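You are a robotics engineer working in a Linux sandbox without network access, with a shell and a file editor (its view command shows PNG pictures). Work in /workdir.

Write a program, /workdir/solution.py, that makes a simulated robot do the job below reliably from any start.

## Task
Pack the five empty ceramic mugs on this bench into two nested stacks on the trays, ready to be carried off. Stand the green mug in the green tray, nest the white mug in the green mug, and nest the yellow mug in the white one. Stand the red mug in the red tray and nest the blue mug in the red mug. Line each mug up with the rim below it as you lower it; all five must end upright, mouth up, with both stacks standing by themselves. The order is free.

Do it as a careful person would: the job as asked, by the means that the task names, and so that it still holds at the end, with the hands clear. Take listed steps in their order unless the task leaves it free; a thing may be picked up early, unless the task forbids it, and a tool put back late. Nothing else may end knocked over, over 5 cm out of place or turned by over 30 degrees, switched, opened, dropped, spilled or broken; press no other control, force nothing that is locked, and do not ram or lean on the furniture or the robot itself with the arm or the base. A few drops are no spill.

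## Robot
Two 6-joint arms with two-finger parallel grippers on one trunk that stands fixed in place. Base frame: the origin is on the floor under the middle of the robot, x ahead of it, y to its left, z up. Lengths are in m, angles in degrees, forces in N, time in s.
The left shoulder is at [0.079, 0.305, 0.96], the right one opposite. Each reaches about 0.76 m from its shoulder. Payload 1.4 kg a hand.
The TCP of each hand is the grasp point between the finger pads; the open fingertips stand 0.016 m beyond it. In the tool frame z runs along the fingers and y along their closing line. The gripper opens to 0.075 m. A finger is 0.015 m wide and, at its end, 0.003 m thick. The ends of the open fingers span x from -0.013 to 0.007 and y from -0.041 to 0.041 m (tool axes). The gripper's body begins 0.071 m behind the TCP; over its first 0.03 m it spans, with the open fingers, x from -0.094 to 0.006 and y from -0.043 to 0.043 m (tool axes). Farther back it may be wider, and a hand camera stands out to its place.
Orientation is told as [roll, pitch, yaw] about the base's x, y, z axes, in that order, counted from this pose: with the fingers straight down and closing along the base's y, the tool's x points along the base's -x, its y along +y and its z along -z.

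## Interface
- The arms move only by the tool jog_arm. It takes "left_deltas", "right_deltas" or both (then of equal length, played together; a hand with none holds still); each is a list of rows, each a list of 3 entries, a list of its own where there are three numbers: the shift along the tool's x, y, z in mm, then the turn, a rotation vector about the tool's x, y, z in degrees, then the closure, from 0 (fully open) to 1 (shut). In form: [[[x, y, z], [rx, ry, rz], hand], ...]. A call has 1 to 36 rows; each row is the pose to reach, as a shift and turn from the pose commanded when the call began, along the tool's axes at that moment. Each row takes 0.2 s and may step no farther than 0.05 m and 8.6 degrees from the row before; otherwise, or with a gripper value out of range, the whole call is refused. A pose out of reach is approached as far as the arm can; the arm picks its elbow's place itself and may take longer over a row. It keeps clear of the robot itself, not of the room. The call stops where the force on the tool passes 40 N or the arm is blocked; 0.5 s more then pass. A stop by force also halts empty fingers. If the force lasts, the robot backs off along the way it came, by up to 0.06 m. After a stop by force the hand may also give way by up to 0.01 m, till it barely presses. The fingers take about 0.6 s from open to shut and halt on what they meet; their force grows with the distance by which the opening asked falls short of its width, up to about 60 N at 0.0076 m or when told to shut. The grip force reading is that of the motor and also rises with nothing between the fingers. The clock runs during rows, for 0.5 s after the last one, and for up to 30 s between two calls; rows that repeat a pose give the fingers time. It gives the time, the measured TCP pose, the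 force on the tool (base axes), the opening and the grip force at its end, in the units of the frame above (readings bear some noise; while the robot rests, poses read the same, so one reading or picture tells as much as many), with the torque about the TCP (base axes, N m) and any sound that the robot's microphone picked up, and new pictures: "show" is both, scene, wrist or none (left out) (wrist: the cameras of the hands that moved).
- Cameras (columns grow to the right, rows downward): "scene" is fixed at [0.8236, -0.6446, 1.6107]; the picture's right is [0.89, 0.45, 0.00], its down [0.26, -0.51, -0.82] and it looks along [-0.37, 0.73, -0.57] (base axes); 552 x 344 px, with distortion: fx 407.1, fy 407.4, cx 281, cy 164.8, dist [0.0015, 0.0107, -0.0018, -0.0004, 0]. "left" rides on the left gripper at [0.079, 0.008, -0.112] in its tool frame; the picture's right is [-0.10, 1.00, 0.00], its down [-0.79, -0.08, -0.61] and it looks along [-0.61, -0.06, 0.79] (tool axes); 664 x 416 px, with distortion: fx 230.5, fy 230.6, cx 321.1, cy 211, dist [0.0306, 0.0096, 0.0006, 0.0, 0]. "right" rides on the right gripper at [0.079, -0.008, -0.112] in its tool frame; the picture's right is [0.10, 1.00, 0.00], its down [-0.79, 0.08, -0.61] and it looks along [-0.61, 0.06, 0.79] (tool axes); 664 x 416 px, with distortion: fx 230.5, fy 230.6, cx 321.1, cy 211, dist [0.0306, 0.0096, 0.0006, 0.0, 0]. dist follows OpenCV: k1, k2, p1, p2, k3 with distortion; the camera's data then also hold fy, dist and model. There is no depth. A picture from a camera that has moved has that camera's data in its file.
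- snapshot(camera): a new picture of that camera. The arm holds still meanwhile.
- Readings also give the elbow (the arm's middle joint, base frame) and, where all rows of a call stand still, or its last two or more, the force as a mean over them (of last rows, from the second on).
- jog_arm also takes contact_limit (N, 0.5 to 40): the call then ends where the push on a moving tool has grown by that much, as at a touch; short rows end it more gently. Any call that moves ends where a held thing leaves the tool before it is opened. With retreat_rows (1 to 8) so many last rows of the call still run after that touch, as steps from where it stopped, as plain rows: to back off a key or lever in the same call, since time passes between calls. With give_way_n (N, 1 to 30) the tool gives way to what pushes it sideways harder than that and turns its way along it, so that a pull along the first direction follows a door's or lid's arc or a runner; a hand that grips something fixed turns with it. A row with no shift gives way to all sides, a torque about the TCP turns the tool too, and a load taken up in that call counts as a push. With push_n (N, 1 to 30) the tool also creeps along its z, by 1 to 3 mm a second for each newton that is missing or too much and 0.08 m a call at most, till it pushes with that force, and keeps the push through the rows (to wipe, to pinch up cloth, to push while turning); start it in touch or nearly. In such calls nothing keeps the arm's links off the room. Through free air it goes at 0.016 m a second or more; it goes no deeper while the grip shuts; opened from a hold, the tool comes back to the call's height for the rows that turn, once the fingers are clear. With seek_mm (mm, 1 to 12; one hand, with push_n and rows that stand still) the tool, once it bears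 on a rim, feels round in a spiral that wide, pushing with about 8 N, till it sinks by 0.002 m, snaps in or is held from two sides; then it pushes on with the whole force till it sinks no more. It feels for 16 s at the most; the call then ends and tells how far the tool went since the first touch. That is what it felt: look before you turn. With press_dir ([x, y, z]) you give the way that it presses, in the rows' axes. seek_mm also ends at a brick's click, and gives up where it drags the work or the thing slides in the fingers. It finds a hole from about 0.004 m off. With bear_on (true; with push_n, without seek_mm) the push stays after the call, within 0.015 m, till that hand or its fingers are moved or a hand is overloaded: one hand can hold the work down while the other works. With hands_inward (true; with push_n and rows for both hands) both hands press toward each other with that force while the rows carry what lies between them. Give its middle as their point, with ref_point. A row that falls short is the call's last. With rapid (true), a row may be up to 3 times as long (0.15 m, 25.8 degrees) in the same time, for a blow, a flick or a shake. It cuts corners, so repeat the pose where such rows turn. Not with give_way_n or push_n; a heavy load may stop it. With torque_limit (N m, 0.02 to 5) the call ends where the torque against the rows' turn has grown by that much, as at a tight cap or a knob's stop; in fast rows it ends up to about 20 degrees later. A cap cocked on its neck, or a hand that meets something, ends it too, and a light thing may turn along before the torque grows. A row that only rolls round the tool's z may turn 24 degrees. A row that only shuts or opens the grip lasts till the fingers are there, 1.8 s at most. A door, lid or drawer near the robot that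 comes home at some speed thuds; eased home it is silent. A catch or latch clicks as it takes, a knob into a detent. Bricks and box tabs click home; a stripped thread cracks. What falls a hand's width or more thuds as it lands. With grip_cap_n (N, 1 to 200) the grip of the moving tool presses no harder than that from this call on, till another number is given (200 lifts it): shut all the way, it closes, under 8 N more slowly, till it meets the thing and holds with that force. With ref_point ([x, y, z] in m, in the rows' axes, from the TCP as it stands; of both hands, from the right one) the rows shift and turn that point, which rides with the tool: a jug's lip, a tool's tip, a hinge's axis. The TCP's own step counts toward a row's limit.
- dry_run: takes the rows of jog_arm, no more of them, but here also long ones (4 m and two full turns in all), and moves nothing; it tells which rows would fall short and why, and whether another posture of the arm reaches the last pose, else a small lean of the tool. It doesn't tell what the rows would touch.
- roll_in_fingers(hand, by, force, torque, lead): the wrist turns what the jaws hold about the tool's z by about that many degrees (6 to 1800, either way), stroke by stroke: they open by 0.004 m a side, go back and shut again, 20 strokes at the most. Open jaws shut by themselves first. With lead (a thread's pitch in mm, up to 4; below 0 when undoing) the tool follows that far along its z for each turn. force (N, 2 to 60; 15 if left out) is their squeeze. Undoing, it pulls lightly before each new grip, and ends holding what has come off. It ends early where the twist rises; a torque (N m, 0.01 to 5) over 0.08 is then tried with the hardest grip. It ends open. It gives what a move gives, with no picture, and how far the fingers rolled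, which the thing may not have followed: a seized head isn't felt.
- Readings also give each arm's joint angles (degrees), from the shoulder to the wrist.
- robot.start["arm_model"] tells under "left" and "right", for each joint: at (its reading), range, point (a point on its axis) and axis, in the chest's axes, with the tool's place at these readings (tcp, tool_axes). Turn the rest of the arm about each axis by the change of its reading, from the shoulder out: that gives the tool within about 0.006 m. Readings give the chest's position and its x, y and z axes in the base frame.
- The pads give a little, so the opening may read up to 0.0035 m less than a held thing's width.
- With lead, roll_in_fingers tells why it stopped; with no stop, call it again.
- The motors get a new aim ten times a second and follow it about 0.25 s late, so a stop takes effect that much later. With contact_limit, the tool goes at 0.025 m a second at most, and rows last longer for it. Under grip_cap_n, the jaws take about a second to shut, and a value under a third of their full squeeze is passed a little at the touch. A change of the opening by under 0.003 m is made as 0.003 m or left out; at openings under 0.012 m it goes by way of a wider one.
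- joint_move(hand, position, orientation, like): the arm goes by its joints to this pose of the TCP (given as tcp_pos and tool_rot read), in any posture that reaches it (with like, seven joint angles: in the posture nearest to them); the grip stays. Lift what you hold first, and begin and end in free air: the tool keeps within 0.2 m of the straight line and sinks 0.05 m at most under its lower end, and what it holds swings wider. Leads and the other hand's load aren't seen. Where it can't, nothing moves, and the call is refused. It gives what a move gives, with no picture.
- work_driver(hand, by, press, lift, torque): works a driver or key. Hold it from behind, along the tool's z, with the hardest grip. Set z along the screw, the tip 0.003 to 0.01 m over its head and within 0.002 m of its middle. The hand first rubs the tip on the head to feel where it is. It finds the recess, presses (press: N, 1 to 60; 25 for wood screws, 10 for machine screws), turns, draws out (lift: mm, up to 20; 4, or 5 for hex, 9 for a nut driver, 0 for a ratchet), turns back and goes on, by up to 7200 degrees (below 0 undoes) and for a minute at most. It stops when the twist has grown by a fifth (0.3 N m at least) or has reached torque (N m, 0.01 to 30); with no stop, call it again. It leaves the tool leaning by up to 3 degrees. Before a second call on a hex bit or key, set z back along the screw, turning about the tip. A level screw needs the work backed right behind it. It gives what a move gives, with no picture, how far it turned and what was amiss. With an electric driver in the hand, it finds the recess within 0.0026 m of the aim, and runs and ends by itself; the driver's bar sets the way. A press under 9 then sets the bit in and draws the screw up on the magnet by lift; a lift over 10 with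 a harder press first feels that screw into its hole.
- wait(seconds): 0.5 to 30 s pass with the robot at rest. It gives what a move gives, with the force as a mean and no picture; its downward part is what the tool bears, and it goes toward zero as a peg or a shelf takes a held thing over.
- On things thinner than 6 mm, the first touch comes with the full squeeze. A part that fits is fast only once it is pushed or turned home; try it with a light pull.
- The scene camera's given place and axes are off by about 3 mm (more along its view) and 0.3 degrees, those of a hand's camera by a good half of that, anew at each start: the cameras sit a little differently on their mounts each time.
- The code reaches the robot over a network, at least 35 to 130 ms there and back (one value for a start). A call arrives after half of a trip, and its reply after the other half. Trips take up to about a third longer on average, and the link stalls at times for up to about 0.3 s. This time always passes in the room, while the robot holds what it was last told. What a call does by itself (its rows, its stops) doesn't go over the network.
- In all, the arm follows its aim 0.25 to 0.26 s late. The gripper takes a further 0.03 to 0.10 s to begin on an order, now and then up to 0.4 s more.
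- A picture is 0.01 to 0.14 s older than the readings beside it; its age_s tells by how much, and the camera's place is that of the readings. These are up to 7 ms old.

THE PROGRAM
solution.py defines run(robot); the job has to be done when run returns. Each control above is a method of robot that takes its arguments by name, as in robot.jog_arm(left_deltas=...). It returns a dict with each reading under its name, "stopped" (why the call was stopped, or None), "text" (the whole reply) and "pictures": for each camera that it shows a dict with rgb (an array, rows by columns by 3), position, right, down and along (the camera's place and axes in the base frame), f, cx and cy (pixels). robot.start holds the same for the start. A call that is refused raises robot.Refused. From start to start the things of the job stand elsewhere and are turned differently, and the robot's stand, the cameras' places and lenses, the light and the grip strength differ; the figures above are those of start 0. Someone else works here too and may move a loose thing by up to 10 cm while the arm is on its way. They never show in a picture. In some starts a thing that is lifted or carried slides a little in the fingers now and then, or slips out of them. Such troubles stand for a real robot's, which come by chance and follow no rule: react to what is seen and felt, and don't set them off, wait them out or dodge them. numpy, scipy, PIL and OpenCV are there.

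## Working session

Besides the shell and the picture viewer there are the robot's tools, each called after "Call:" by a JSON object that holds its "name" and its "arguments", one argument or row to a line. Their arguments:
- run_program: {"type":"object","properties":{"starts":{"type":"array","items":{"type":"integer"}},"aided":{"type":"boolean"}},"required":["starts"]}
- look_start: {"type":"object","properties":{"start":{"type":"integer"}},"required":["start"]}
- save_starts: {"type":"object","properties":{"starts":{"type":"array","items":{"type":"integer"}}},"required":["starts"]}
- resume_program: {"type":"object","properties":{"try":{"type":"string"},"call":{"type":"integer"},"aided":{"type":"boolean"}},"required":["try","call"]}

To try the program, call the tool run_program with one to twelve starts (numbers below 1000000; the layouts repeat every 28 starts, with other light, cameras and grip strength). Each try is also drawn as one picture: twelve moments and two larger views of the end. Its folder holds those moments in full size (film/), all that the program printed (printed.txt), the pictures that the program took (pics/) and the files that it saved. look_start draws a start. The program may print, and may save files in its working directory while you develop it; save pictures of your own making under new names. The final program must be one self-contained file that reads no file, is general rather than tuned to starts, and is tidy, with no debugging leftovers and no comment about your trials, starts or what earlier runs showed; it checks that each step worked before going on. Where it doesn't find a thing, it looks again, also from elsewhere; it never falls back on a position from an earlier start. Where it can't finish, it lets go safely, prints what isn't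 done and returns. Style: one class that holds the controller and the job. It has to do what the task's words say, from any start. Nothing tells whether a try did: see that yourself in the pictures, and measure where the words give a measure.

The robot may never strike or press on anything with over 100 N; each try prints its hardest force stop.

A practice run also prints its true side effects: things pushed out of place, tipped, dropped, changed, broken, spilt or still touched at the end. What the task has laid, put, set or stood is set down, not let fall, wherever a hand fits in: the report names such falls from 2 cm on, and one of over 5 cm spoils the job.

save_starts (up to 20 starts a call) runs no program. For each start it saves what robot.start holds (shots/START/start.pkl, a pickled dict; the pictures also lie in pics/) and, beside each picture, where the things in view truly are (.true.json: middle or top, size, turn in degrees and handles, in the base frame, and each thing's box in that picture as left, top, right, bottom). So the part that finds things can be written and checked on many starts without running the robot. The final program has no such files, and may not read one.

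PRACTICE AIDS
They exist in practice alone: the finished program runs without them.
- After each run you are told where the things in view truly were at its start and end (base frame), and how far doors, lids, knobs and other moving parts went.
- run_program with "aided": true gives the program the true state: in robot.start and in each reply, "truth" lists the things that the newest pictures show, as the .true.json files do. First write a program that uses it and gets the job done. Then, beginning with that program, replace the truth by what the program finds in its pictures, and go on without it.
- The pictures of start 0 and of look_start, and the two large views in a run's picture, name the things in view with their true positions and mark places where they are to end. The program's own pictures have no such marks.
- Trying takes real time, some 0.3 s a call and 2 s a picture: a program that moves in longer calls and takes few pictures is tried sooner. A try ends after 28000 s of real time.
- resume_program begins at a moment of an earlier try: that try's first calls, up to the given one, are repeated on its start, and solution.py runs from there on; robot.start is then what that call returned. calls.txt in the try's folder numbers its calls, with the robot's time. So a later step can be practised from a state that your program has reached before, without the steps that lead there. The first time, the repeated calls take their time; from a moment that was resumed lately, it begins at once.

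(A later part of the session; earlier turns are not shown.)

```bash
cd /workdir && cat src/a_geometry.py
```

```text
"""Packs five mugs into two nested stacks on their trays.

The trays lie beyond the reach of a hand that points down, so each mug is carried by its handle,
with the hand pitched forward; a mug whose handle faces the wrong way is first turned by its rim.
The cameras find the things, measure how far each hand truly is from its readings, and line a
held mug up with the rim below it.

Lengths are in metres, angles in degrees. A pose is a 4 x 4 matrix in the base frame; most helpers
also take whole arrays of them. A mug's pose lies in the middle of its foot, with x to the handle.
"""
from itertools import product, takewhile
from types import SimpleNamespace as Record

import cv2
import numpy as np
from scipy.spatial.transform import Rotation

# The job: each arm builds one stack, bottom first, in the tray of the bottom mug's colour.
STACKS = {'left': ('green', 'white', 'yellow'), 'right': ('red', 'blue')}
MOST_STEPS, MOST_FAILURES = 48, 8  # carries in all, and setbacks with any one mug

# The things.
BENCH = 0.88
MUG_HEIGHT, RIM_RADIUS, FOOT_RADIUS = 0.095, 0.0392, 0.0373
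SEAT_DEPTH = 0.0034
MUG_MIDDLE = np.array([0, 0, MUG_HEIGHT / 2])
MUG_HUB = np.array([0, 0, 0.03])  # a nested mug tips about this point
HANDLE = np.array([(0.047, 0, 0.081), (0.054, 0, 0.082), (0.062, 0, 0.079), (0.069, 0, 0.071),
                   (0.073, 0, 0.060), (0.071, 0, 0.047), (0.066, 0, 0.037), (0.059, 0, 0.027),
                   (0.050, 0, 0.020)])
TRAY_HALF, TRAY_HEIGHT, TRAY_FLOOR, TRAY_WALL = np.array([0.11, 0.08]), 0.03, 0.0035, 0.006
MACHINE_HEIGHT = 0.19
WOOD_HUE = 24
PAINTS = {'red': (0.8, 0.1, 0.08), 'yellow': (0.85, 0.7, 0.05), 'green': (0.15, 0.5, 0.15),
          'blue': (0.15, 0.3, 0.7), 'white': (0.8, 0.76, 0.72)}

# The hand, in the tool's axes. A finger is a wedge with sections (z, least x, thickness).
FINGER = np.array([(0.017, -0.013, 0.003), (-0.012, -0.038, 0.008), (-0.068, -0.094, 0.026)])
PALM = np.array(list(product((-0.094, 0.006), (-0.047, 0.047), (-0.09, -0.068))))
CAMERA = np.array([0.084, 0, -0.118])
FULL_OPENING, OPEN, NARROW = 0.075, 0.042, 0.023
SOFTNESS = np.array([1.7, 1.8, 3.6, 14, 14, 14])  # joints' sag per metre of a mug's lever
FRICTION = np.array([0, 0.9, 0.9, 0.9, 0, 0])  # a lifted joint stays put if eased by so much

# Heights above the bench: of a carried mug's foot where nothing is in its way, and of the tool.
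CARRY_HEIGHT, CRUISE_HEIGHTS = 0.033, np.array([0, 0.12, 0.15, 0.18, 0.22, 0.26, 0.31])
SLIDES = np.array([0.025, 0.05])  # how much lower a mug may hang after a slide in the fingers

X, Y, UP = np.eye(3)
DOWNWARD = np.diag([-1.0, 1.0, -1.0])


# ---------------------------------------------------------------- geometry

def length(vectors):
    return np.linalg.norm(vectors, axis=-1)


def unit(vectors):
    return vectors / (length(vectors)[..., None] + 1e-12)


def ramp(values, zero, one):
    return np.clip((values - zero) / (one - zero), 0, 1)


def wrap(angles):
    return (angles + 180) % 360 - 180


def heading(vectors):
    return np.degrees(np.arctan2(vectors[..., 1], vectors[..., 0]))


def toward(angles):
    angles = np.radians(angles)
    return np.stack([np.cos(angles), np.sin(angles), 0 * angles], -1)


def turn(axis, angles=1.0):
    """Rotation matrices about an axis, by the angles times the axis' length."""
    vectors = np.radians(np.asarray(angles, float)[..., None] * axis)
    size = length(vectors)[..., None, None]
    skew = np.cross(np.eye(3), unit(vectors)[..., None, :])
    return np.eye(3) + np.sin(size) * skew + (1 - np.cos(size)) * skew @ skew


def turn_vector(matrices):
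    return Rotation.from_matrix(matrices).as_rotvec(degrees=True)


def frame(position=np.zeros(3), axes=np.eye(3)):
    position = np.asarray(position, float)
    poses = np.zeros(np.broadcast_shapes(position.shape[:-1], axes.shape[:-2]) + (4, 4))
    poses[..., :3, :3], poses[..., :3, 3], poses[..., 3, 3] = axes, position, 1
    return poses


def upright(position, yaw):
    return frame(position, turn(UP, yaw))


def pitched(position, azimuth, pitch):
    """Tool poses with the closing line level and the fingers pitched from straight down."""
    return frame(position, turn(UP, azimuth) @ turn(-Y, pitch) @ DOWNWARD)


def origin(poses):
    return poses[..., :3, 3]


def yaw_of(poses):
    return heading(poses[..., :3, 0])


def tilt_of(poses):
    return np.degrees(np.arccos(np.clip(poses[..., 2, 2], -1, 1)))


def shifted(poses, shift):
    return frame(shift) @ poses


def to_world(poses, points):
    return points @ np.swapaxes(poses[..., :3, :3], -1, -2) + origin(poses)[..., None, :]


def to_local(pose, points):
    return (points - origin(pose)) @ pose[:3, :3]


def distance(start, goal):
    """The way and the angle between poses."""
    trace = (start[..., :3, :3] * goal[..., :3, :3]).sum((-1, -2))
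    angle = np.degrees(np.arccos(np.clip(trace / 2 - 0.5, -1, 1)))
    return length(origin(goal) - origin(start)), angle


def grid(*ranges):
    """All combinations of the values, as one flat array for each range."""
    return [values.ravel() for values in np.meshgrid(*ranges, indexing='ij')]


def ring(radius, height, angles):
    return radius * toward(np.asarray(angles, float)) + height * UP


def outside(*excess):
    """Signed distance from a box-like solid, given how far a point lies beyond each face pair."""
    return (np.sqrt(sum(np.maximum(e, 0) ** 2 for e in excess))
            + np.minimum(np.maximum.reduce(excess), 0))


def lies(mug):
    return tilt_of(mug.pose) > 65


def middle_of(poses):
    return to_world(poses, MUG_MIDDLE[None])[..., 0, :]


def seat_in(pose):
    """Where the foot of a mug belongs in the mug that has this pose."""
    return to_world(pose, np.array([[0, 0, MUG_HEIGHT - SEAT_DEPTH]]))[0]


def nested(mug, yaw):
    """A mug's pose in the one below it: a hair toward its handle, or that side would sink in."""
    return upright(seat_in(mug.below.pose), yaw) @ frame(0.001 * X)


def in_tray(pose, points, margin=0.0):
    return (abs(to_local(pose, points)[..., :2]) < TRAY_HALF - margin).all(-1)


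def gap_to_body(pose, points):
    x, y, z = np.moveaxis(to_local(pose, points), -1, 0)
    return outside(np.hypot(x, y) - RIM_RADIUS, abs(z - MUG_HEIGHT / 2) - MUG_HEIGHT / 2)


def gap_to_handle(pose, points):
    x, y, z = np.moveaxis(to_local(pose, points), -1, 0)
    return outside(abs(x - 0.057) - 0.02, abs(y) - 0.007, abs(z - 0.051) - 0.035)


def gap_to_walls(pose, points):
    x, y, z = np.moveaxis(to_local(pose, points), -1, 0)
    across = outside(abs(x) - TRAY_HALF[0], abs(y) - TRAY_HALF[1])
    return outside(abs(across + TRAY_WALL / 2) - TRAY_WALL / 2, z - TRAY_HEIGHT)


MUG_SKIN = np.vstack([ring(RIM_RADIUS, z, np.arange(0, 360, 30)) for z in (0, 0.045, MUG_HEIGHT)]
                     + [(HANDLE - 0.05 * UP) * 1.07 + 0.05 * UP + y * Y for y in (-0.007, 0.007)])
TRAY_CORNERS = np.array(list(product(*zip(-TRAY_HALF, TRAY_HALF), (0, TRAY_HEIGHT))))
SPINS = wrap(np.arange(0, 360, 3.0))
SWERVES = (0, 25, -25)  # how far the hands turn outward for a first, second and third look round


# ---------------------------------------------------------------- the arms

def make_arm(name, model, chest):
    """Lengths and limits of one arm, from the robot's own model of it."""
    points, angles = np.array(model['point']) + chest, np.array(model['at'])
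    tcp, axes = np.array(model['tcp']) + chest, np.array(model['tool_axes'])
    forearm = points[4] - points[3]
    arm = Record(
        name=name, moving=[0, 1, 3, 4, 5, 6], zero=np.array([0, 0, 0, 0, 90, 0]),
        base=np.array([*points[0, :2], points[1, 2]]), offset=length((points[1] - points[0])[:2]),
        upper=length(points[3] - points[1]), fore=length(forearm),
        crank=angles[1] + angles[3] - np.degrees(np.arccos(unit(forearm)[2])),
        link=abs((points[5] - points[4]) @ np.cross(model['axis'][4], model['axis'][5])),
        hand=np.array([(tcp - points[6]) @ axes[0], 0, (tcp - points[5]) @ axes[2]]))
    signs = np.array([-1, 1, 1, 1, -1, -1] if name == 'left' else [1] * 6)
    limits = (np.array(model['range'])[arm.moving] - arm.zero[:, None]) * signs[:, None]
    arm.low, arm.high = limits.min(1), limits.max(1)
    return arm


def linkage(arm, joints):
    """Shoulder, elbow, wrist, the hand's pivot and the tool's pose at these joint angles."""
    yaw, lean, bend, nod, swing, roll = np.moveaxis(joints, -1, 0)

    def along(angle):
        angle = np.radians(angle)[..., None]
        return np.sin(angle) * toward(yaw) + np.cos(angle) * UP

    shoulder = arm.base + arm.offset * toward(yaw)
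    elbow = shoulder + arm.upper * along(lean)
    wrist = elbow + arm.fore * along(lean + bend - arm.crank)
    pivot = wrist + arm.link * along(lean + bend + nod)
    axes = (turn(UP, yaw) @ turn(Y, lean + bend + nod - 180) @ turn(-X, swing) @ DOWNWARD
            @ turn(UP, roll))
    return shoulder, elbow, wrist, pivot, frame(pivot + axes @ arm.hand, axes)


def tool_pose(arm, joints):
    return linkage(arm, joints)[-1]


def solve(arm, poses):
    """Joint angles for tool poses; beyond its reach the arm comes out stretched."""
    axes = poses[..., :3, :3]
    pivot = origin(poses) - axes @ arm.hand - arm.base
    yaw = heading(pivot)
    ahead, aside = ((toward(a)[..., None, :] @ axes)[..., 0, :] for a in (yaw, yaw + 90))
    pitch = np.arctan2(ahead[..., 2], axes[..., 2, 2]) % (2 * np.pi)
    swing = -np.arcsin(np.clip(aside[..., 2], -1, 1))
    roll = np.arctan2(aside[..., 0], aside[..., 1])
    out = length(pivot[..., :2]) - arm.offset - arm.link * np.sin(pitch)
    rise = pivot[..., 2] - arm.link * np.cos(pitch)
    cosine = (out ** 2 + rise ** 2 - arm.upper ** 2 - arm.fore ** 2) / (2 * arm.upper * arm.fore)
    fold = np.arccos(np.clip(cosine, -1, 1))
    lean = np.arctan2(out, rise) - np.arctan2(arm.fore * np.sin(fold),
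                                              arm.upper + arm.fore * np.cos(fold))
    bend = fold + np.radians(arm.crank)
    return np.degrees(np.stack([np.radians(yaw), lean, bend, pitch - lean - bend, swing, roll], -1))


def slack(arm, poses):
    """How many degrees the poses leave to the nearest joint limit or to a stretched elbow."""
    joints = solve(arm, poses)
    return np.minimum(np.minimum(joints - arm.low, arm.high - joints).min(-1) - 4,
                      (joints[..., 2] - arm.crank - 14) / 2)


def sag(arm, joints, centre):
    """How far the joints give under a mug whose centre lies there in the tool's axes."""
    nudged = tool_pose(arm, joints[..., None, :] + 0.01 * np.eye(7, 6))
    heights = to_world(nudged, centre[None])[..., 0, 2]
    return -SOFTNESS * np.degrees(heights[..., :6] - heights[..., 6:]) / 0.01


def finger_corners(opening, sections):
    return np.array([[[(x, side * (opening / 2 + y), z) for x in (back, 0.006) for y in (0, thick)]
                      for z, back, thick in sections] for side in (-1, 1)])


def rods(arm, joints):
    """The arm, from the shoulder to the hand's camera, as rods: one end, other end, radius."""
    shoulder, elbow, wrist, pivot, pose = linkage(arm, joints)
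    side = toward(joints[..., 0] + 90)
    crank = elbow + 0.06 * np.cross(unit(wrist - elbow), side) + 0.015 * unit(wrist - elbow)
    crest = pivot + 0.07 * np.cross(unit(pivot - wrist), side) - 0.012 * unit(pivot - wrist)
    motor, stem, camera = np.moveaxis(
        to_world(pose, np.array([(-0.044, 0, -0.11), (-0.02, 0, -0.125), CAMERA])), -2, 0)
    return [(shoulder, elbow, 0.04), (elbow, crank, 0.04), (crank, wrist, 0.038),
            (wrist, pivot, 0.035), (pivot, crest, 0.038), (pivot, motor, 0.034),
            (stem, camera, 0.007), (camera, camera, 0.017)]


def arm_skin(arm, joints, opening):
    """Balls (centres, radii) that fill the hand and the forearm."""
    heights = np.linspace(FINGER[-1, 0], FINGER[0, 0], 6)
    corners = finger_corners(opening, np.stack(
        [np.interp(heights, FINGER[::-1, 0], column) for column in FINGER[::-1].T], 1))
    middles = (corners[:, :, 1] + corners[:, :, 3]) / 2
    hand = np.vstack([corners.reshape(-1, 3), middles.reshape(-1, 3), PALM])
    centres, radii = [to_world(tool_pose(arm, joints), hand)], [np.zeros(len(hand))]
    shares = np.linspace(0, 1, 4)[:, None]
    for start, end, radius in rods(arm, joints)[2:]:
        centres.append(start[..., None, :] + shares * (end - start)[..., None, :])
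        radii.append(np.full(len(shares), radius))
    return np.concatenate(centres, -2), np.concatenate(radii)


def gap_to_rod(start, end, radius, points):
    share = np.clip((points - start) @ (end - start) / (length(end - start) ** 2 + 1e-9), 0, 1)
    return length(points - start - share[..., None] * (end - start)) - radius
```

```bash
cd /workdir && cat src/b_vision.py
```

```text
# ---------------------------------------------------------------- pictures

def colour_maps(rgb):
    """For each colour, how much every pixel looks like it (0 to 1)."""
    smooth = cv2.cvtColor(cv2.GaussianBlur(rgb, (0, 0), 0.7), cv2.COLOR_RGB2HSV)
    hue, saturation, value = np.moveaxis(smooth, -1, 0)
    aside = saturation * np.sin(np.radians(hue - WOOD_HUE))

    def shade(middle, near, far):
        return ramp(abs(wrap(hue - middle)), far, near) * ramp(value, 0.04, 0.09)

    return {'red': shade(0, 18, 26) * ramp(aside, -0.09, -0.16) * ramp(saturation, 0.35, 0.5),
            'yellow': shade(46, 14, 22) * ramp(aside, 0.11, 0.18) * ramp(saturation, 0.35, 0.5),
            'green': shade(120, 42, 54) * ramp(saturation, 0.16, 0.3),
            'blue': shade(235, 35, 60) * ramp(saturation, 0.14, 0.3),
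            'white': ramp(saturation, 0.48, 0.24) * ramp(value, 0.16, 0.3),
            'wood': shade(WOOD_HUE, 10, 16) * ramp(saturation, 0.2, 0.3) * ramp(value, 0.1, 0.16)}


def make_view(picture):
    axes = np.array([picture['right'], picture['down'], picture['along']]).T
    rgb = picture['rgb'].astype(np.float32) / 255
    return Record(pose=frame(picture['position'], Rotation.from_matrix(axes).as_matrix()),
                  focal=np.array([picture['f'], picture.get('fy', picture['f'])]),
                  centre=np.array([picture['cx'], picture['cy']]),
                  distortion=picture.get('dist', np.zeros(5)), rgb=rgb, maps=colour_maps(rgb),
                  hub=np.zeros(3), strays={}, free_depth=np.full(rgb.shape[:2], 9, np.float32))


def to_pixels(view, local):
    """Where points that are given in the camera's axes appear in its picture."""
    x, y = np.moveaxis(np.clip(local[..., :2] / np.maximum(local[..., 2:], 1e-4), -3, 3), -1, 0)
    k1, k2, p1, p2, k3 = view.distortion
    r = x * x + y * y
    gain = 1 + r * (k1 + r * (k2 + r * k3))
    bent = [x * gain + 2 * p1 * x * y + p2 * (r + 2 * x * x),
            y * gain + 2 * p2 * x * y + p1 * (r + 2 * y * y)]
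    return view.centre + view.focal * np.stack(bent, -1)


def project(view, points):
    return to_pixels(view, to_local(view.pose, points))


def sample(image, pixels):
    table = pixels.reshape(len(pixels), -1, 2).astype(np.float32)
    values = cv2.remap(image, table, None, cv2.INTER_LINEAR)
    return values.reshape(pixels.shape[:-1] + image.shape[2:])


def probe(view, points):
    """The points' pixels, and whether each is in the picture and not behind the robot."""
    local = to_local(view.pose, points)
    pixels = to_pixels(view, local)
    return pixels, (local[..., 2] > 0.02) & (sample(view.free_depth, pixels) > local[..., 2])


def silhouette(view, corners, margin):
    """Ones where a convex solid appears in the picture, and so many pixels around it."""
    patch = np.zeros_like(view.free_depth)
    cv2.fillConvexPoly(patch, cv2.convexHull(project(view, corners).round().astype(np.int32)), 1)
    return cv2.dilate(patch, np.ones((2 * margin + 1, 2 * margin + 1)))


def cover(view, corners):
    """Marks what a convex part of the robot hides in the picture."""
    depth = np.float32(to_local(view.pose, corners)[:, 2].min())
    if depth > 0.015:
        view.free_depth[(silhouette(view, corners, 2) > 0) & (view.free_depth > depth)] = depth


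# ---------------------------------------------------------------- finding things by their colours

# Probes of a mug that is seen from +x: on its body, all round it, and in its mouth.
ON_BODY = np.vstack([ring(0.037, z, (-55, -25, 25, 55)) for z in (0.012, 0.035, 0.06, 0.083)])
OFF_BODY = np.vstack([ring(0.047, z, (-90, 90)) for z in (0.009, 0.035, 0.06, 0.086)]
                     + [ring(0.047, -0.007, (-30, 0, 30)), ring(0.047, 0.103, (150, 180, 210))])
IN_MOUTH = ring(0.024, MUG_HEIGHT, np.arange(0, 360, 60))

# Probes of a tray: along each wall, and the way in which that wall faces.
WALL_NORMALS = np.repeat(toward(np.arange(0, 360, 90)), 7, 0)
WALL_POINTS = (WALL_NORMALS + np.tile(np.linspace(-0.85, 0.85, 7), 4)[:, None]
               * np.cross(UP, WALL_NORMALS)) * [*TRAY_HALF, 0]


def mug_probes(poses, eye):
    """Points that show a mug's colour, points that do not, and points that show its inside;
    also the sine of the angle from which the eye looks into the mouth."""
    sight = ((eye - origin(poses))[:, None] @ poses[:, :3, :3])[:, 0] - MUG_HEIGHT * UP
    facing = poses @ upright(np.zeros(3), heading(sight))
    around = OFF_BODY * np.ones((len(poses), 1, 1))
    around[sight[:, 2] < -MUG_HEIGHT / 2, :, 0] *= -1
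    return [to_world(facing, points) for points in (ON_BODY, around, IN_MOUTH)], unit(sight)[:, 2]


def tray_probes(poses, eye):
    """Points just inside and just outside a tray's outline."""
    walls = to_world(poses, WALL_POINTS)
    normals = WALL_NORMALS @ np.swapaxes(poses[:, :3, :3], 1, 2)
    far = (((eye - walls) * normals).sum(-1) < 0)[..., None]
    edge, outward = walls + far * TRAY_HEIGHT * UP, 0.009 * (normals + np.where(far, UP, -UP))
    return [edge - outward, edge + outward], None


def likeness(view, thing, groups, steepness):
    """How well the picture shows a thing at its probes: 1 at best, 0 where it is not in view."""
    def mean(image, group):
        pixels, seen = probe(view, groups[group])
        return (sample(image, pixels) * seen).mean(1), seen.mean(1)

    own = view.maps[thing.colour]
    on, seen = mean(own, 0)
    if not thing.is_mug:
        return on - 0.3 * (seen - on) - 1.2 * mean(own, 1)[0]
    stray = view.strays.get(thing.colour, own)
    apart = mean(stray, 0)[0]
    body = apart - 1.2 * mean(stray, 1)[0] - 0.3 * ramp(abs(steepness), 0.97, 0.85) * (seen - on)
    if thing.colour == 'white':
        # Its outside may mirror the wood, but its inside is always pale.
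        pale, seen = mean(own, 2)
        mouth, weight = mean(stray, 2)[0] - (seen - pale), 0.6 * ramp(steepness, 0.15, 0.6)
        return (1 - weight) * body + weight * (mouth - mean(stray, 1)[0])
    # Against a tray of its own colour, a mug shows mainly by its white inside.
    pale, seen = mean(view.maps['white'] - own, 2)
    return body + 0.6 * ramp(steepness, 0.15, 0.35) * np.minimum(pale - 0.4 * seen, on - apart)


def discount(view, things):
    """Notes how much of each colour shows apart from the trays and the other mugs' insides."""
    view.strays = dict(view.maps)
    for thing in things:
        colour, corners = ('white', MUG_SKIN[:36]) if thing.is_mug else (thing.colour, TRAY_CORNERS)
        corners = to_world(thing.pose, corners)
        if thing.colour != 'white' and to_local(view.pose, corners)[:, 2].min() > 0.015:
            view.strays[colour] = view.strays[colour] * (1 - 0.85 * silhouette(view, corners, 2))


def match(views, thing, poses):
    return np.concatenate([
        sum(likeness(view, thing, *thing.probes(batch, origin(view.pose))) for view in views)
        for batch in np.array_split(poses, 1 + len(poses) // 4000)])


def likeliest(poses, scores, count):
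    """Up to so many of the poses that score above zero, the best first and unlike each other."""
    picks = []
    while len(picks) < count and scores.max() > 0:
        picks.append(poses[scores.argmax()])
        way, angle = distance(picks[-1], poses)
        scores = np.where((way < 0.03) & (angle < 25), 0, scores)
    return picks


def scatter(pose, spans, step, yaws=(0,)):
    """A pose, shifted over a level grid and turned about the vertical."""
    x, y, yaw = grid(*(step * np.arange(-(span // step), span // step + 1) for span in spans), yaws)
    return upright(origin(pose) + np.stack([x, y, 0 * x], 1), yaw) @ frame(-origin(pose)) @ pose


def tipped(pose, pivot, turns, shifts):
    """A pose, turned about a point by each of the rotation vectors and moved by each shift."""
    changes = frame(pivot + shifts[:, None], turn(turns)).reshape(-1, 4, 4)
    return changes @ frame(-pivot) @ pose


def leanings(pose, step):
    """A mug's pose, tipped every way by up to 60 degrees and shifted every way by a step."""
    x, y = grid(*[np.arange(-60, 61, 6)] * 2)
    turns = np.stack([x, y, 0 * x], 1)[np.hypot(x, y) < 61]
    return pose @ tipped(np.eye(4), MUG_HUB, turns, np.stack(grid(*[(-step, 0, step)] * 3), 1))


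def register(view, things, span):
    """A camera's pose, turned by up to so many degrees till it sees the things in place."""
    pose = view.pose
    for steps in (np.linspace(-span, span, 13), np.linspace(-span, span, 7) / 6):
        turns = turn(np.stack(grid(steps, steps, steps[::3] / 2), 1))
        back = view.pose @ np.linalg.inv(pose @ frame(axes=turns))
        scores = -0.02 * length(turn_vector(turns)) / span
        for thing in things:
            groups, steepness = thing.probes(thing.pose[None], origin(view.pose))
            groups = [to_world(back, group[0]) for group in groups]
            scores += likeness(view, thing, groups, steepness)
        pose = pose @ frame(axes=turns[scores.argmax()])
    return pose


def handle_votes(view, mug, pose, hidden):
    """For each way the handle might point, how much of it shows there: a band of the mug's colour
    that stands out from what lies at both of its sides. The far scene camera counts less."""
    poses = pose @ upright(np.zeros(3), SPINS)
    points = to_world(poses, HANDLE)
    sight = unit(origin(view.pose) - points)
    across = unit(np.cross(np.gradient(points, axis=1), sight))
    half = np.hypot(0.0045, 0.006 * (across * poses[:, None, :3, 1]).sum(-1))
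    pixels, seen = probe(view, points)
    edge = project(view, points + half[..., None] * across) - pixels
    ways = np.linspace(0.005, 0.12, 16)[:, None, None, None]
    seen &= (gap_to_body(pose, points + ways * sight).min(0) > 0) & ~hidden(view, points, mug)
    tones, paint, band = np.sqrt(view.rgb), unit(np.sqrt(PAINTS[mug.colour])), 0
    for shift in (-1, 0, 1):
        middle = pixels + shift * (0.15 * edge + 0.6 * unit(edge))
        inner, outer = (np.array([sample(tones, middle + side * way) for side in (-1, 1)])
                        for way in (0.7 * edge - unit(edge), 1.2 * edge + 1.7 * unit(edge)))
        tinted = (length(unit(outer) - paint) - length(unit(inner) - paint)).min(0)
        own = np.maximum(sample(view.maps[mug.colour], middle), ramp(tinted, 0.015, 0.07))
        alike = ramp(unit(outer - inner).prod(0).sum(-1), 0, 0.6)
        band = np.maximum(band, own * alike * ramp(length(outer - inner).min(0), 0.025, 0.12))
    before_body = gap_to_body(pose, points - ways * sight).min(0) < 0.003
    return ((band - np.where(before_body, 0.2, 0.3)) * seen).mean(1) * (1 if view.arm else 0.4)


# ---------------------------------------------------------------- measuring things by their edges

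SIDE, FOOT, LIP, GLAZE = range(4)  # kinds of edges; GLAZE is where the colour ends below the lip


def mug_outline(eye):
    """The edges of a mug for an eye in its axes: points, their outward normals and their kinds."""
    heights = np.linspace(0.008, 0.088, 17)
    radii = np.interp(heights, (0, 0.05), (FOOT_RADIUS, RIM_RADIUS))
    grazing = np.degrees(np.arccos(radii / max(length(eye[:2]), 0.04)))
    edges = [(out * radii[:, None] + heights[:, None] * UP, out, SIDE)
             for out in (toward(heading(eye) - grazing), toward(heading(eye) + grazing))]
    out = toward(heading(eye) + np.arange(-175, 180, 10))
    for kind, radius, height, fillet in ((FOOT, FOOT_RADIUS - 0.004, 0.004, 0.004),
                                         (LIP, RIM_RADIUS - 0.002, MUG_HEIGHT - 0.002, 0.002),
                                         (GLAZE, 0.0385, 0.0938, 0)):
        centres = out * radius + height * UP
        level, above = ((eye - centres) * out).sum(1), eye[2] - height
        normals = unit(abs(level)[:, None] * UP - (above * np.sign(level))[:, None] * out)
        normals *= -1 if kind == FOOT else 1
        if kind == GLAZE:
            visible = (level > 0) & (above > 0.08 * level)
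        else:
            visible = (normals * out).sum(1) > 0
        visible &= abs(normals[:, 2]) > 0.3
        edges.append(((centres + fillet * normals)[visible], normals[visible], kind))
    points, normals = (np.vstack([edge[i] for edge in edges]) for i in (0, 1))
    return points, normals, np.concatenate([np.full(len(edge[0]), edge[2]) for edge in edges])


def tray_outline(eye):
    """The same for a tray: the top of its far walls and the bottom of its near ones."""
    far = (((eye - WALL_POINTS) * WALL_NORMALS).sum(1) < 0)[:, None]
    points = WALL_POINTS + far * TRAY_HEIGHT * UP
    normals = unit(np.cross(eye - points, np.cross(UP, WALL_NORMALS)))
    normals *= np.sign((normals * WALL_NORMALS).sum(1))[:, None]
    return points, normals, np.full(len(far), SIDE)


def find_edges(view, thing, reach, hidden):
    """Seeks a thing's edges within about that distance of where they are expected.

    Gives the expected points that are in view, how a shift of each would move it across its edge,
    how far off the edge was found (both in shares of the reach), and how clear it was (0 to 1).
    """
    eye = to_local(thing.pose, origin(view.pose))
    points, normals, kinds = thing.outline(eye)
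    points, normals = to_world(thing.pose, points), normals @ thing.pose[:3, :3].T
    pixels, seen = probe(view, points)
    seen[seen] = ~hidden(view, points[seen], thing)
    points, normals, kinds, pixels = points[seen], normals[seen], kinds[seen], pixels[seen]
    if not seen.any():
        return points, points, np.zeros(0), np.zeros(0)
    depth = to_local(view.pose, points)[:, 2:]
    reach = max(2, reach * (150 + view.focal[0] / max(depth.mean(), 0.12)))
    rates = (project(view, points[:, None] + 1e-4 * np.eye(3)) - pixels[:, None]) / 1e-4
    along = unit(np.einsum('ni,nij->nj', np.cross(normals, points - origin(view.pose)), rates))
    across = along[:, ::-1] * [1, -1]
    across *= np.sign(np.einsum('ni,nij,nj->n', normals, rates, across))[:, None]
    steps = np.arange(-round(reach) - 2.5, round(reach) + 2.6, 0.5)
    lines = pixels[:, None] + steps[:, None] * across[:, None]
    rgb = sum(sample(view.rgb, lines + k * along[:, None]) for k in (-1, 0, 1)) / 3
    change = (rgb[:, 2:] - rgb[:, :-2])[:, 4:-4]
    own, pale = (sample(view.maps[colour], lines) for colour in (thing.colour, 'white'))
    free = sample(view.free_depth, lines) > depth
    strength, fitting = length(change), own[:, 1:-9] * (1 - 0.6 * own[:, 9:-1])
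    # From above, the lip is a thin line that is brighter than what lies round it.
    bright = (kinds == LIP) & (eye[2] > MUG_HEIGHT), (kinds == GLAZE) & (thing.colour == 'white')
    for rows, sign, paleness in zip(bright, (-1, 1), (pale[:, 4:-6], pale[:, 6:-4])):
        strength[rows] = np.maximum(sign * change[rows].sum(2) / 3 ** 0.5, 0)
        fitting[rows] = np.maximum(paleness[rows], 0.5)
    peak = np.zeros(strength.shape, bool)
    peak[:, 1:-1] = (strength[:, 1:-1] >= strength[:, :-2]) & (strength[:, 1:-1] >= strength[:, 2:])
    steps = steps[5:-5]
    score = np.sqrt(strength) * fitting * peak * free[:, 3:-7] * free[:, 7:-3]
    rows = np.arange(len(points))
    best = np.clip((score * np.exp(-0.5 * (steps / reach) ** 2)).argmax(1), 1, len(steps) - 2)
    before, at, after = (strength[rows, best + k] for k in (-1, 0, 1))
    offsets = steps[best] + np.clip((before - after) / np.minimum(before - 2 * at + after, -1e-6),
                                    -1, 1) / 4
    return (points, np.einsum('nj,nij->ni', across, rates) / reach, offsets / reach,
            ramp(score[rows, best], 0.06, 0.25))


def leeway(level, vertical=1e-5, tilt=1e-3, spin=1e-3):
    """How far a fit may shift a camera or a thing, and how far it may turn it."""
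    return np.array([level, level, vertical, tilt, tilt, spin])


def pivot(part):
    return to_world(part.pose, part.hub[None])[0]


def surprise(thing, pose):
    """How unlike a thing's pose another one is, from 0 to 1."""
    way, angle = distance(thing.pose @ frame(thing.hub), pose @ frame(thing.hub))
    return min(way / 0.035 + angle / 60, 1)


def shows(thing, share):
    """Whether the last fit found that share of a thing's edges, as far as they were in view."""
    return thing.pose is not None and thing.found >= share * (thing.in_view - 4)


def fit_edges(views, things, hidden):
    """Shifts and turns cameras and things, each as far as its leeway allows, till the edges agree;
    a held mug also goes along with its hand's camera. Leaves each the leeway that remains, notes
    how many of a thing's edge points are in view and how many were found, and rates the outcome."""
    parts = views + things
    stiffness = np.concatenate([part.leeway for part in parts]) ** -2.0
    moved = np.zeros(stiffness.size)
    carriers = {j: i for (i, view), (j, thing) in product(enumerate(views), enumerate(parts))
                if view.arm and view.arm.held is thing}
    for reach in (0.018, 0.012, 0.007, 0.004, 0.002, 0.001):
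        blocks = []
        for part in parts:
            part.in_view = part.found = 0
        for (j, thing), (i, view) in product(enumerate(things, len(views)), enumerate(views)):
            points, rates, offsets, clarity = find_edges(view, thing, reach, hidden)
            slopes = np.zeros((len(points), len(parts), 6))
            for k, sign in [(j, 1), (i, -1)] + [(carriers.get(j), 1)] * (j in carriers):
                levers = np.radians(points - pivot(parts[k]))
                slopes[:, k] += sign * np.hstack([rates, np.cross(levers, rates)])
            blocks.append((slopes.reshape(-1, moved.size), offsets, clarity))
            for part in (thing,) if carriers.get(j) == i else (thing, view):
                part.in_view += len(points)
                part.found += (clarity * ramp(abs(offsets), 0.7, 0.3)).sum()
        slopes, offsets, clarity = (np.concatenate(column) for column in zip(*blocks))
        step = np.zeros_like(moved)
        for scale in (2, 1, 0.7, 0.5, 0.35, 0.35):
            weights = 4 * clarity / (1 + ((offsets - slopes @ step) / scale) ** 2) ** 2
            spread = np.linalg.inv(slopes.T @ (slopes * weights[:, None]) + np.diag(stiffness))
            step = spread @ (slopes.T @ (weights * offsets) - stiffness * moved)
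        moved += step
        changes = [frame(pivot(part) + change[:3], turn(change[3:])) @ frame(-pivot(part))
                   for part, change in zip(parts, step.reshape(-1, 6))]
        for j, part in enumerate(parts):
            ride = changes[carriers[j]] if j in carriers else np.eye(4)
            part.pose = ride @ changes[j] @ part.pose
    for part, rest in zip(parts, np.sqrt(np.diag(spread)).reshape(-1, 6)):
        part.leeway = rest
    return sum(thing.found - 0.25 * thing.in_view for thing in things) - stiffness @ moved ** 2 / 2
```

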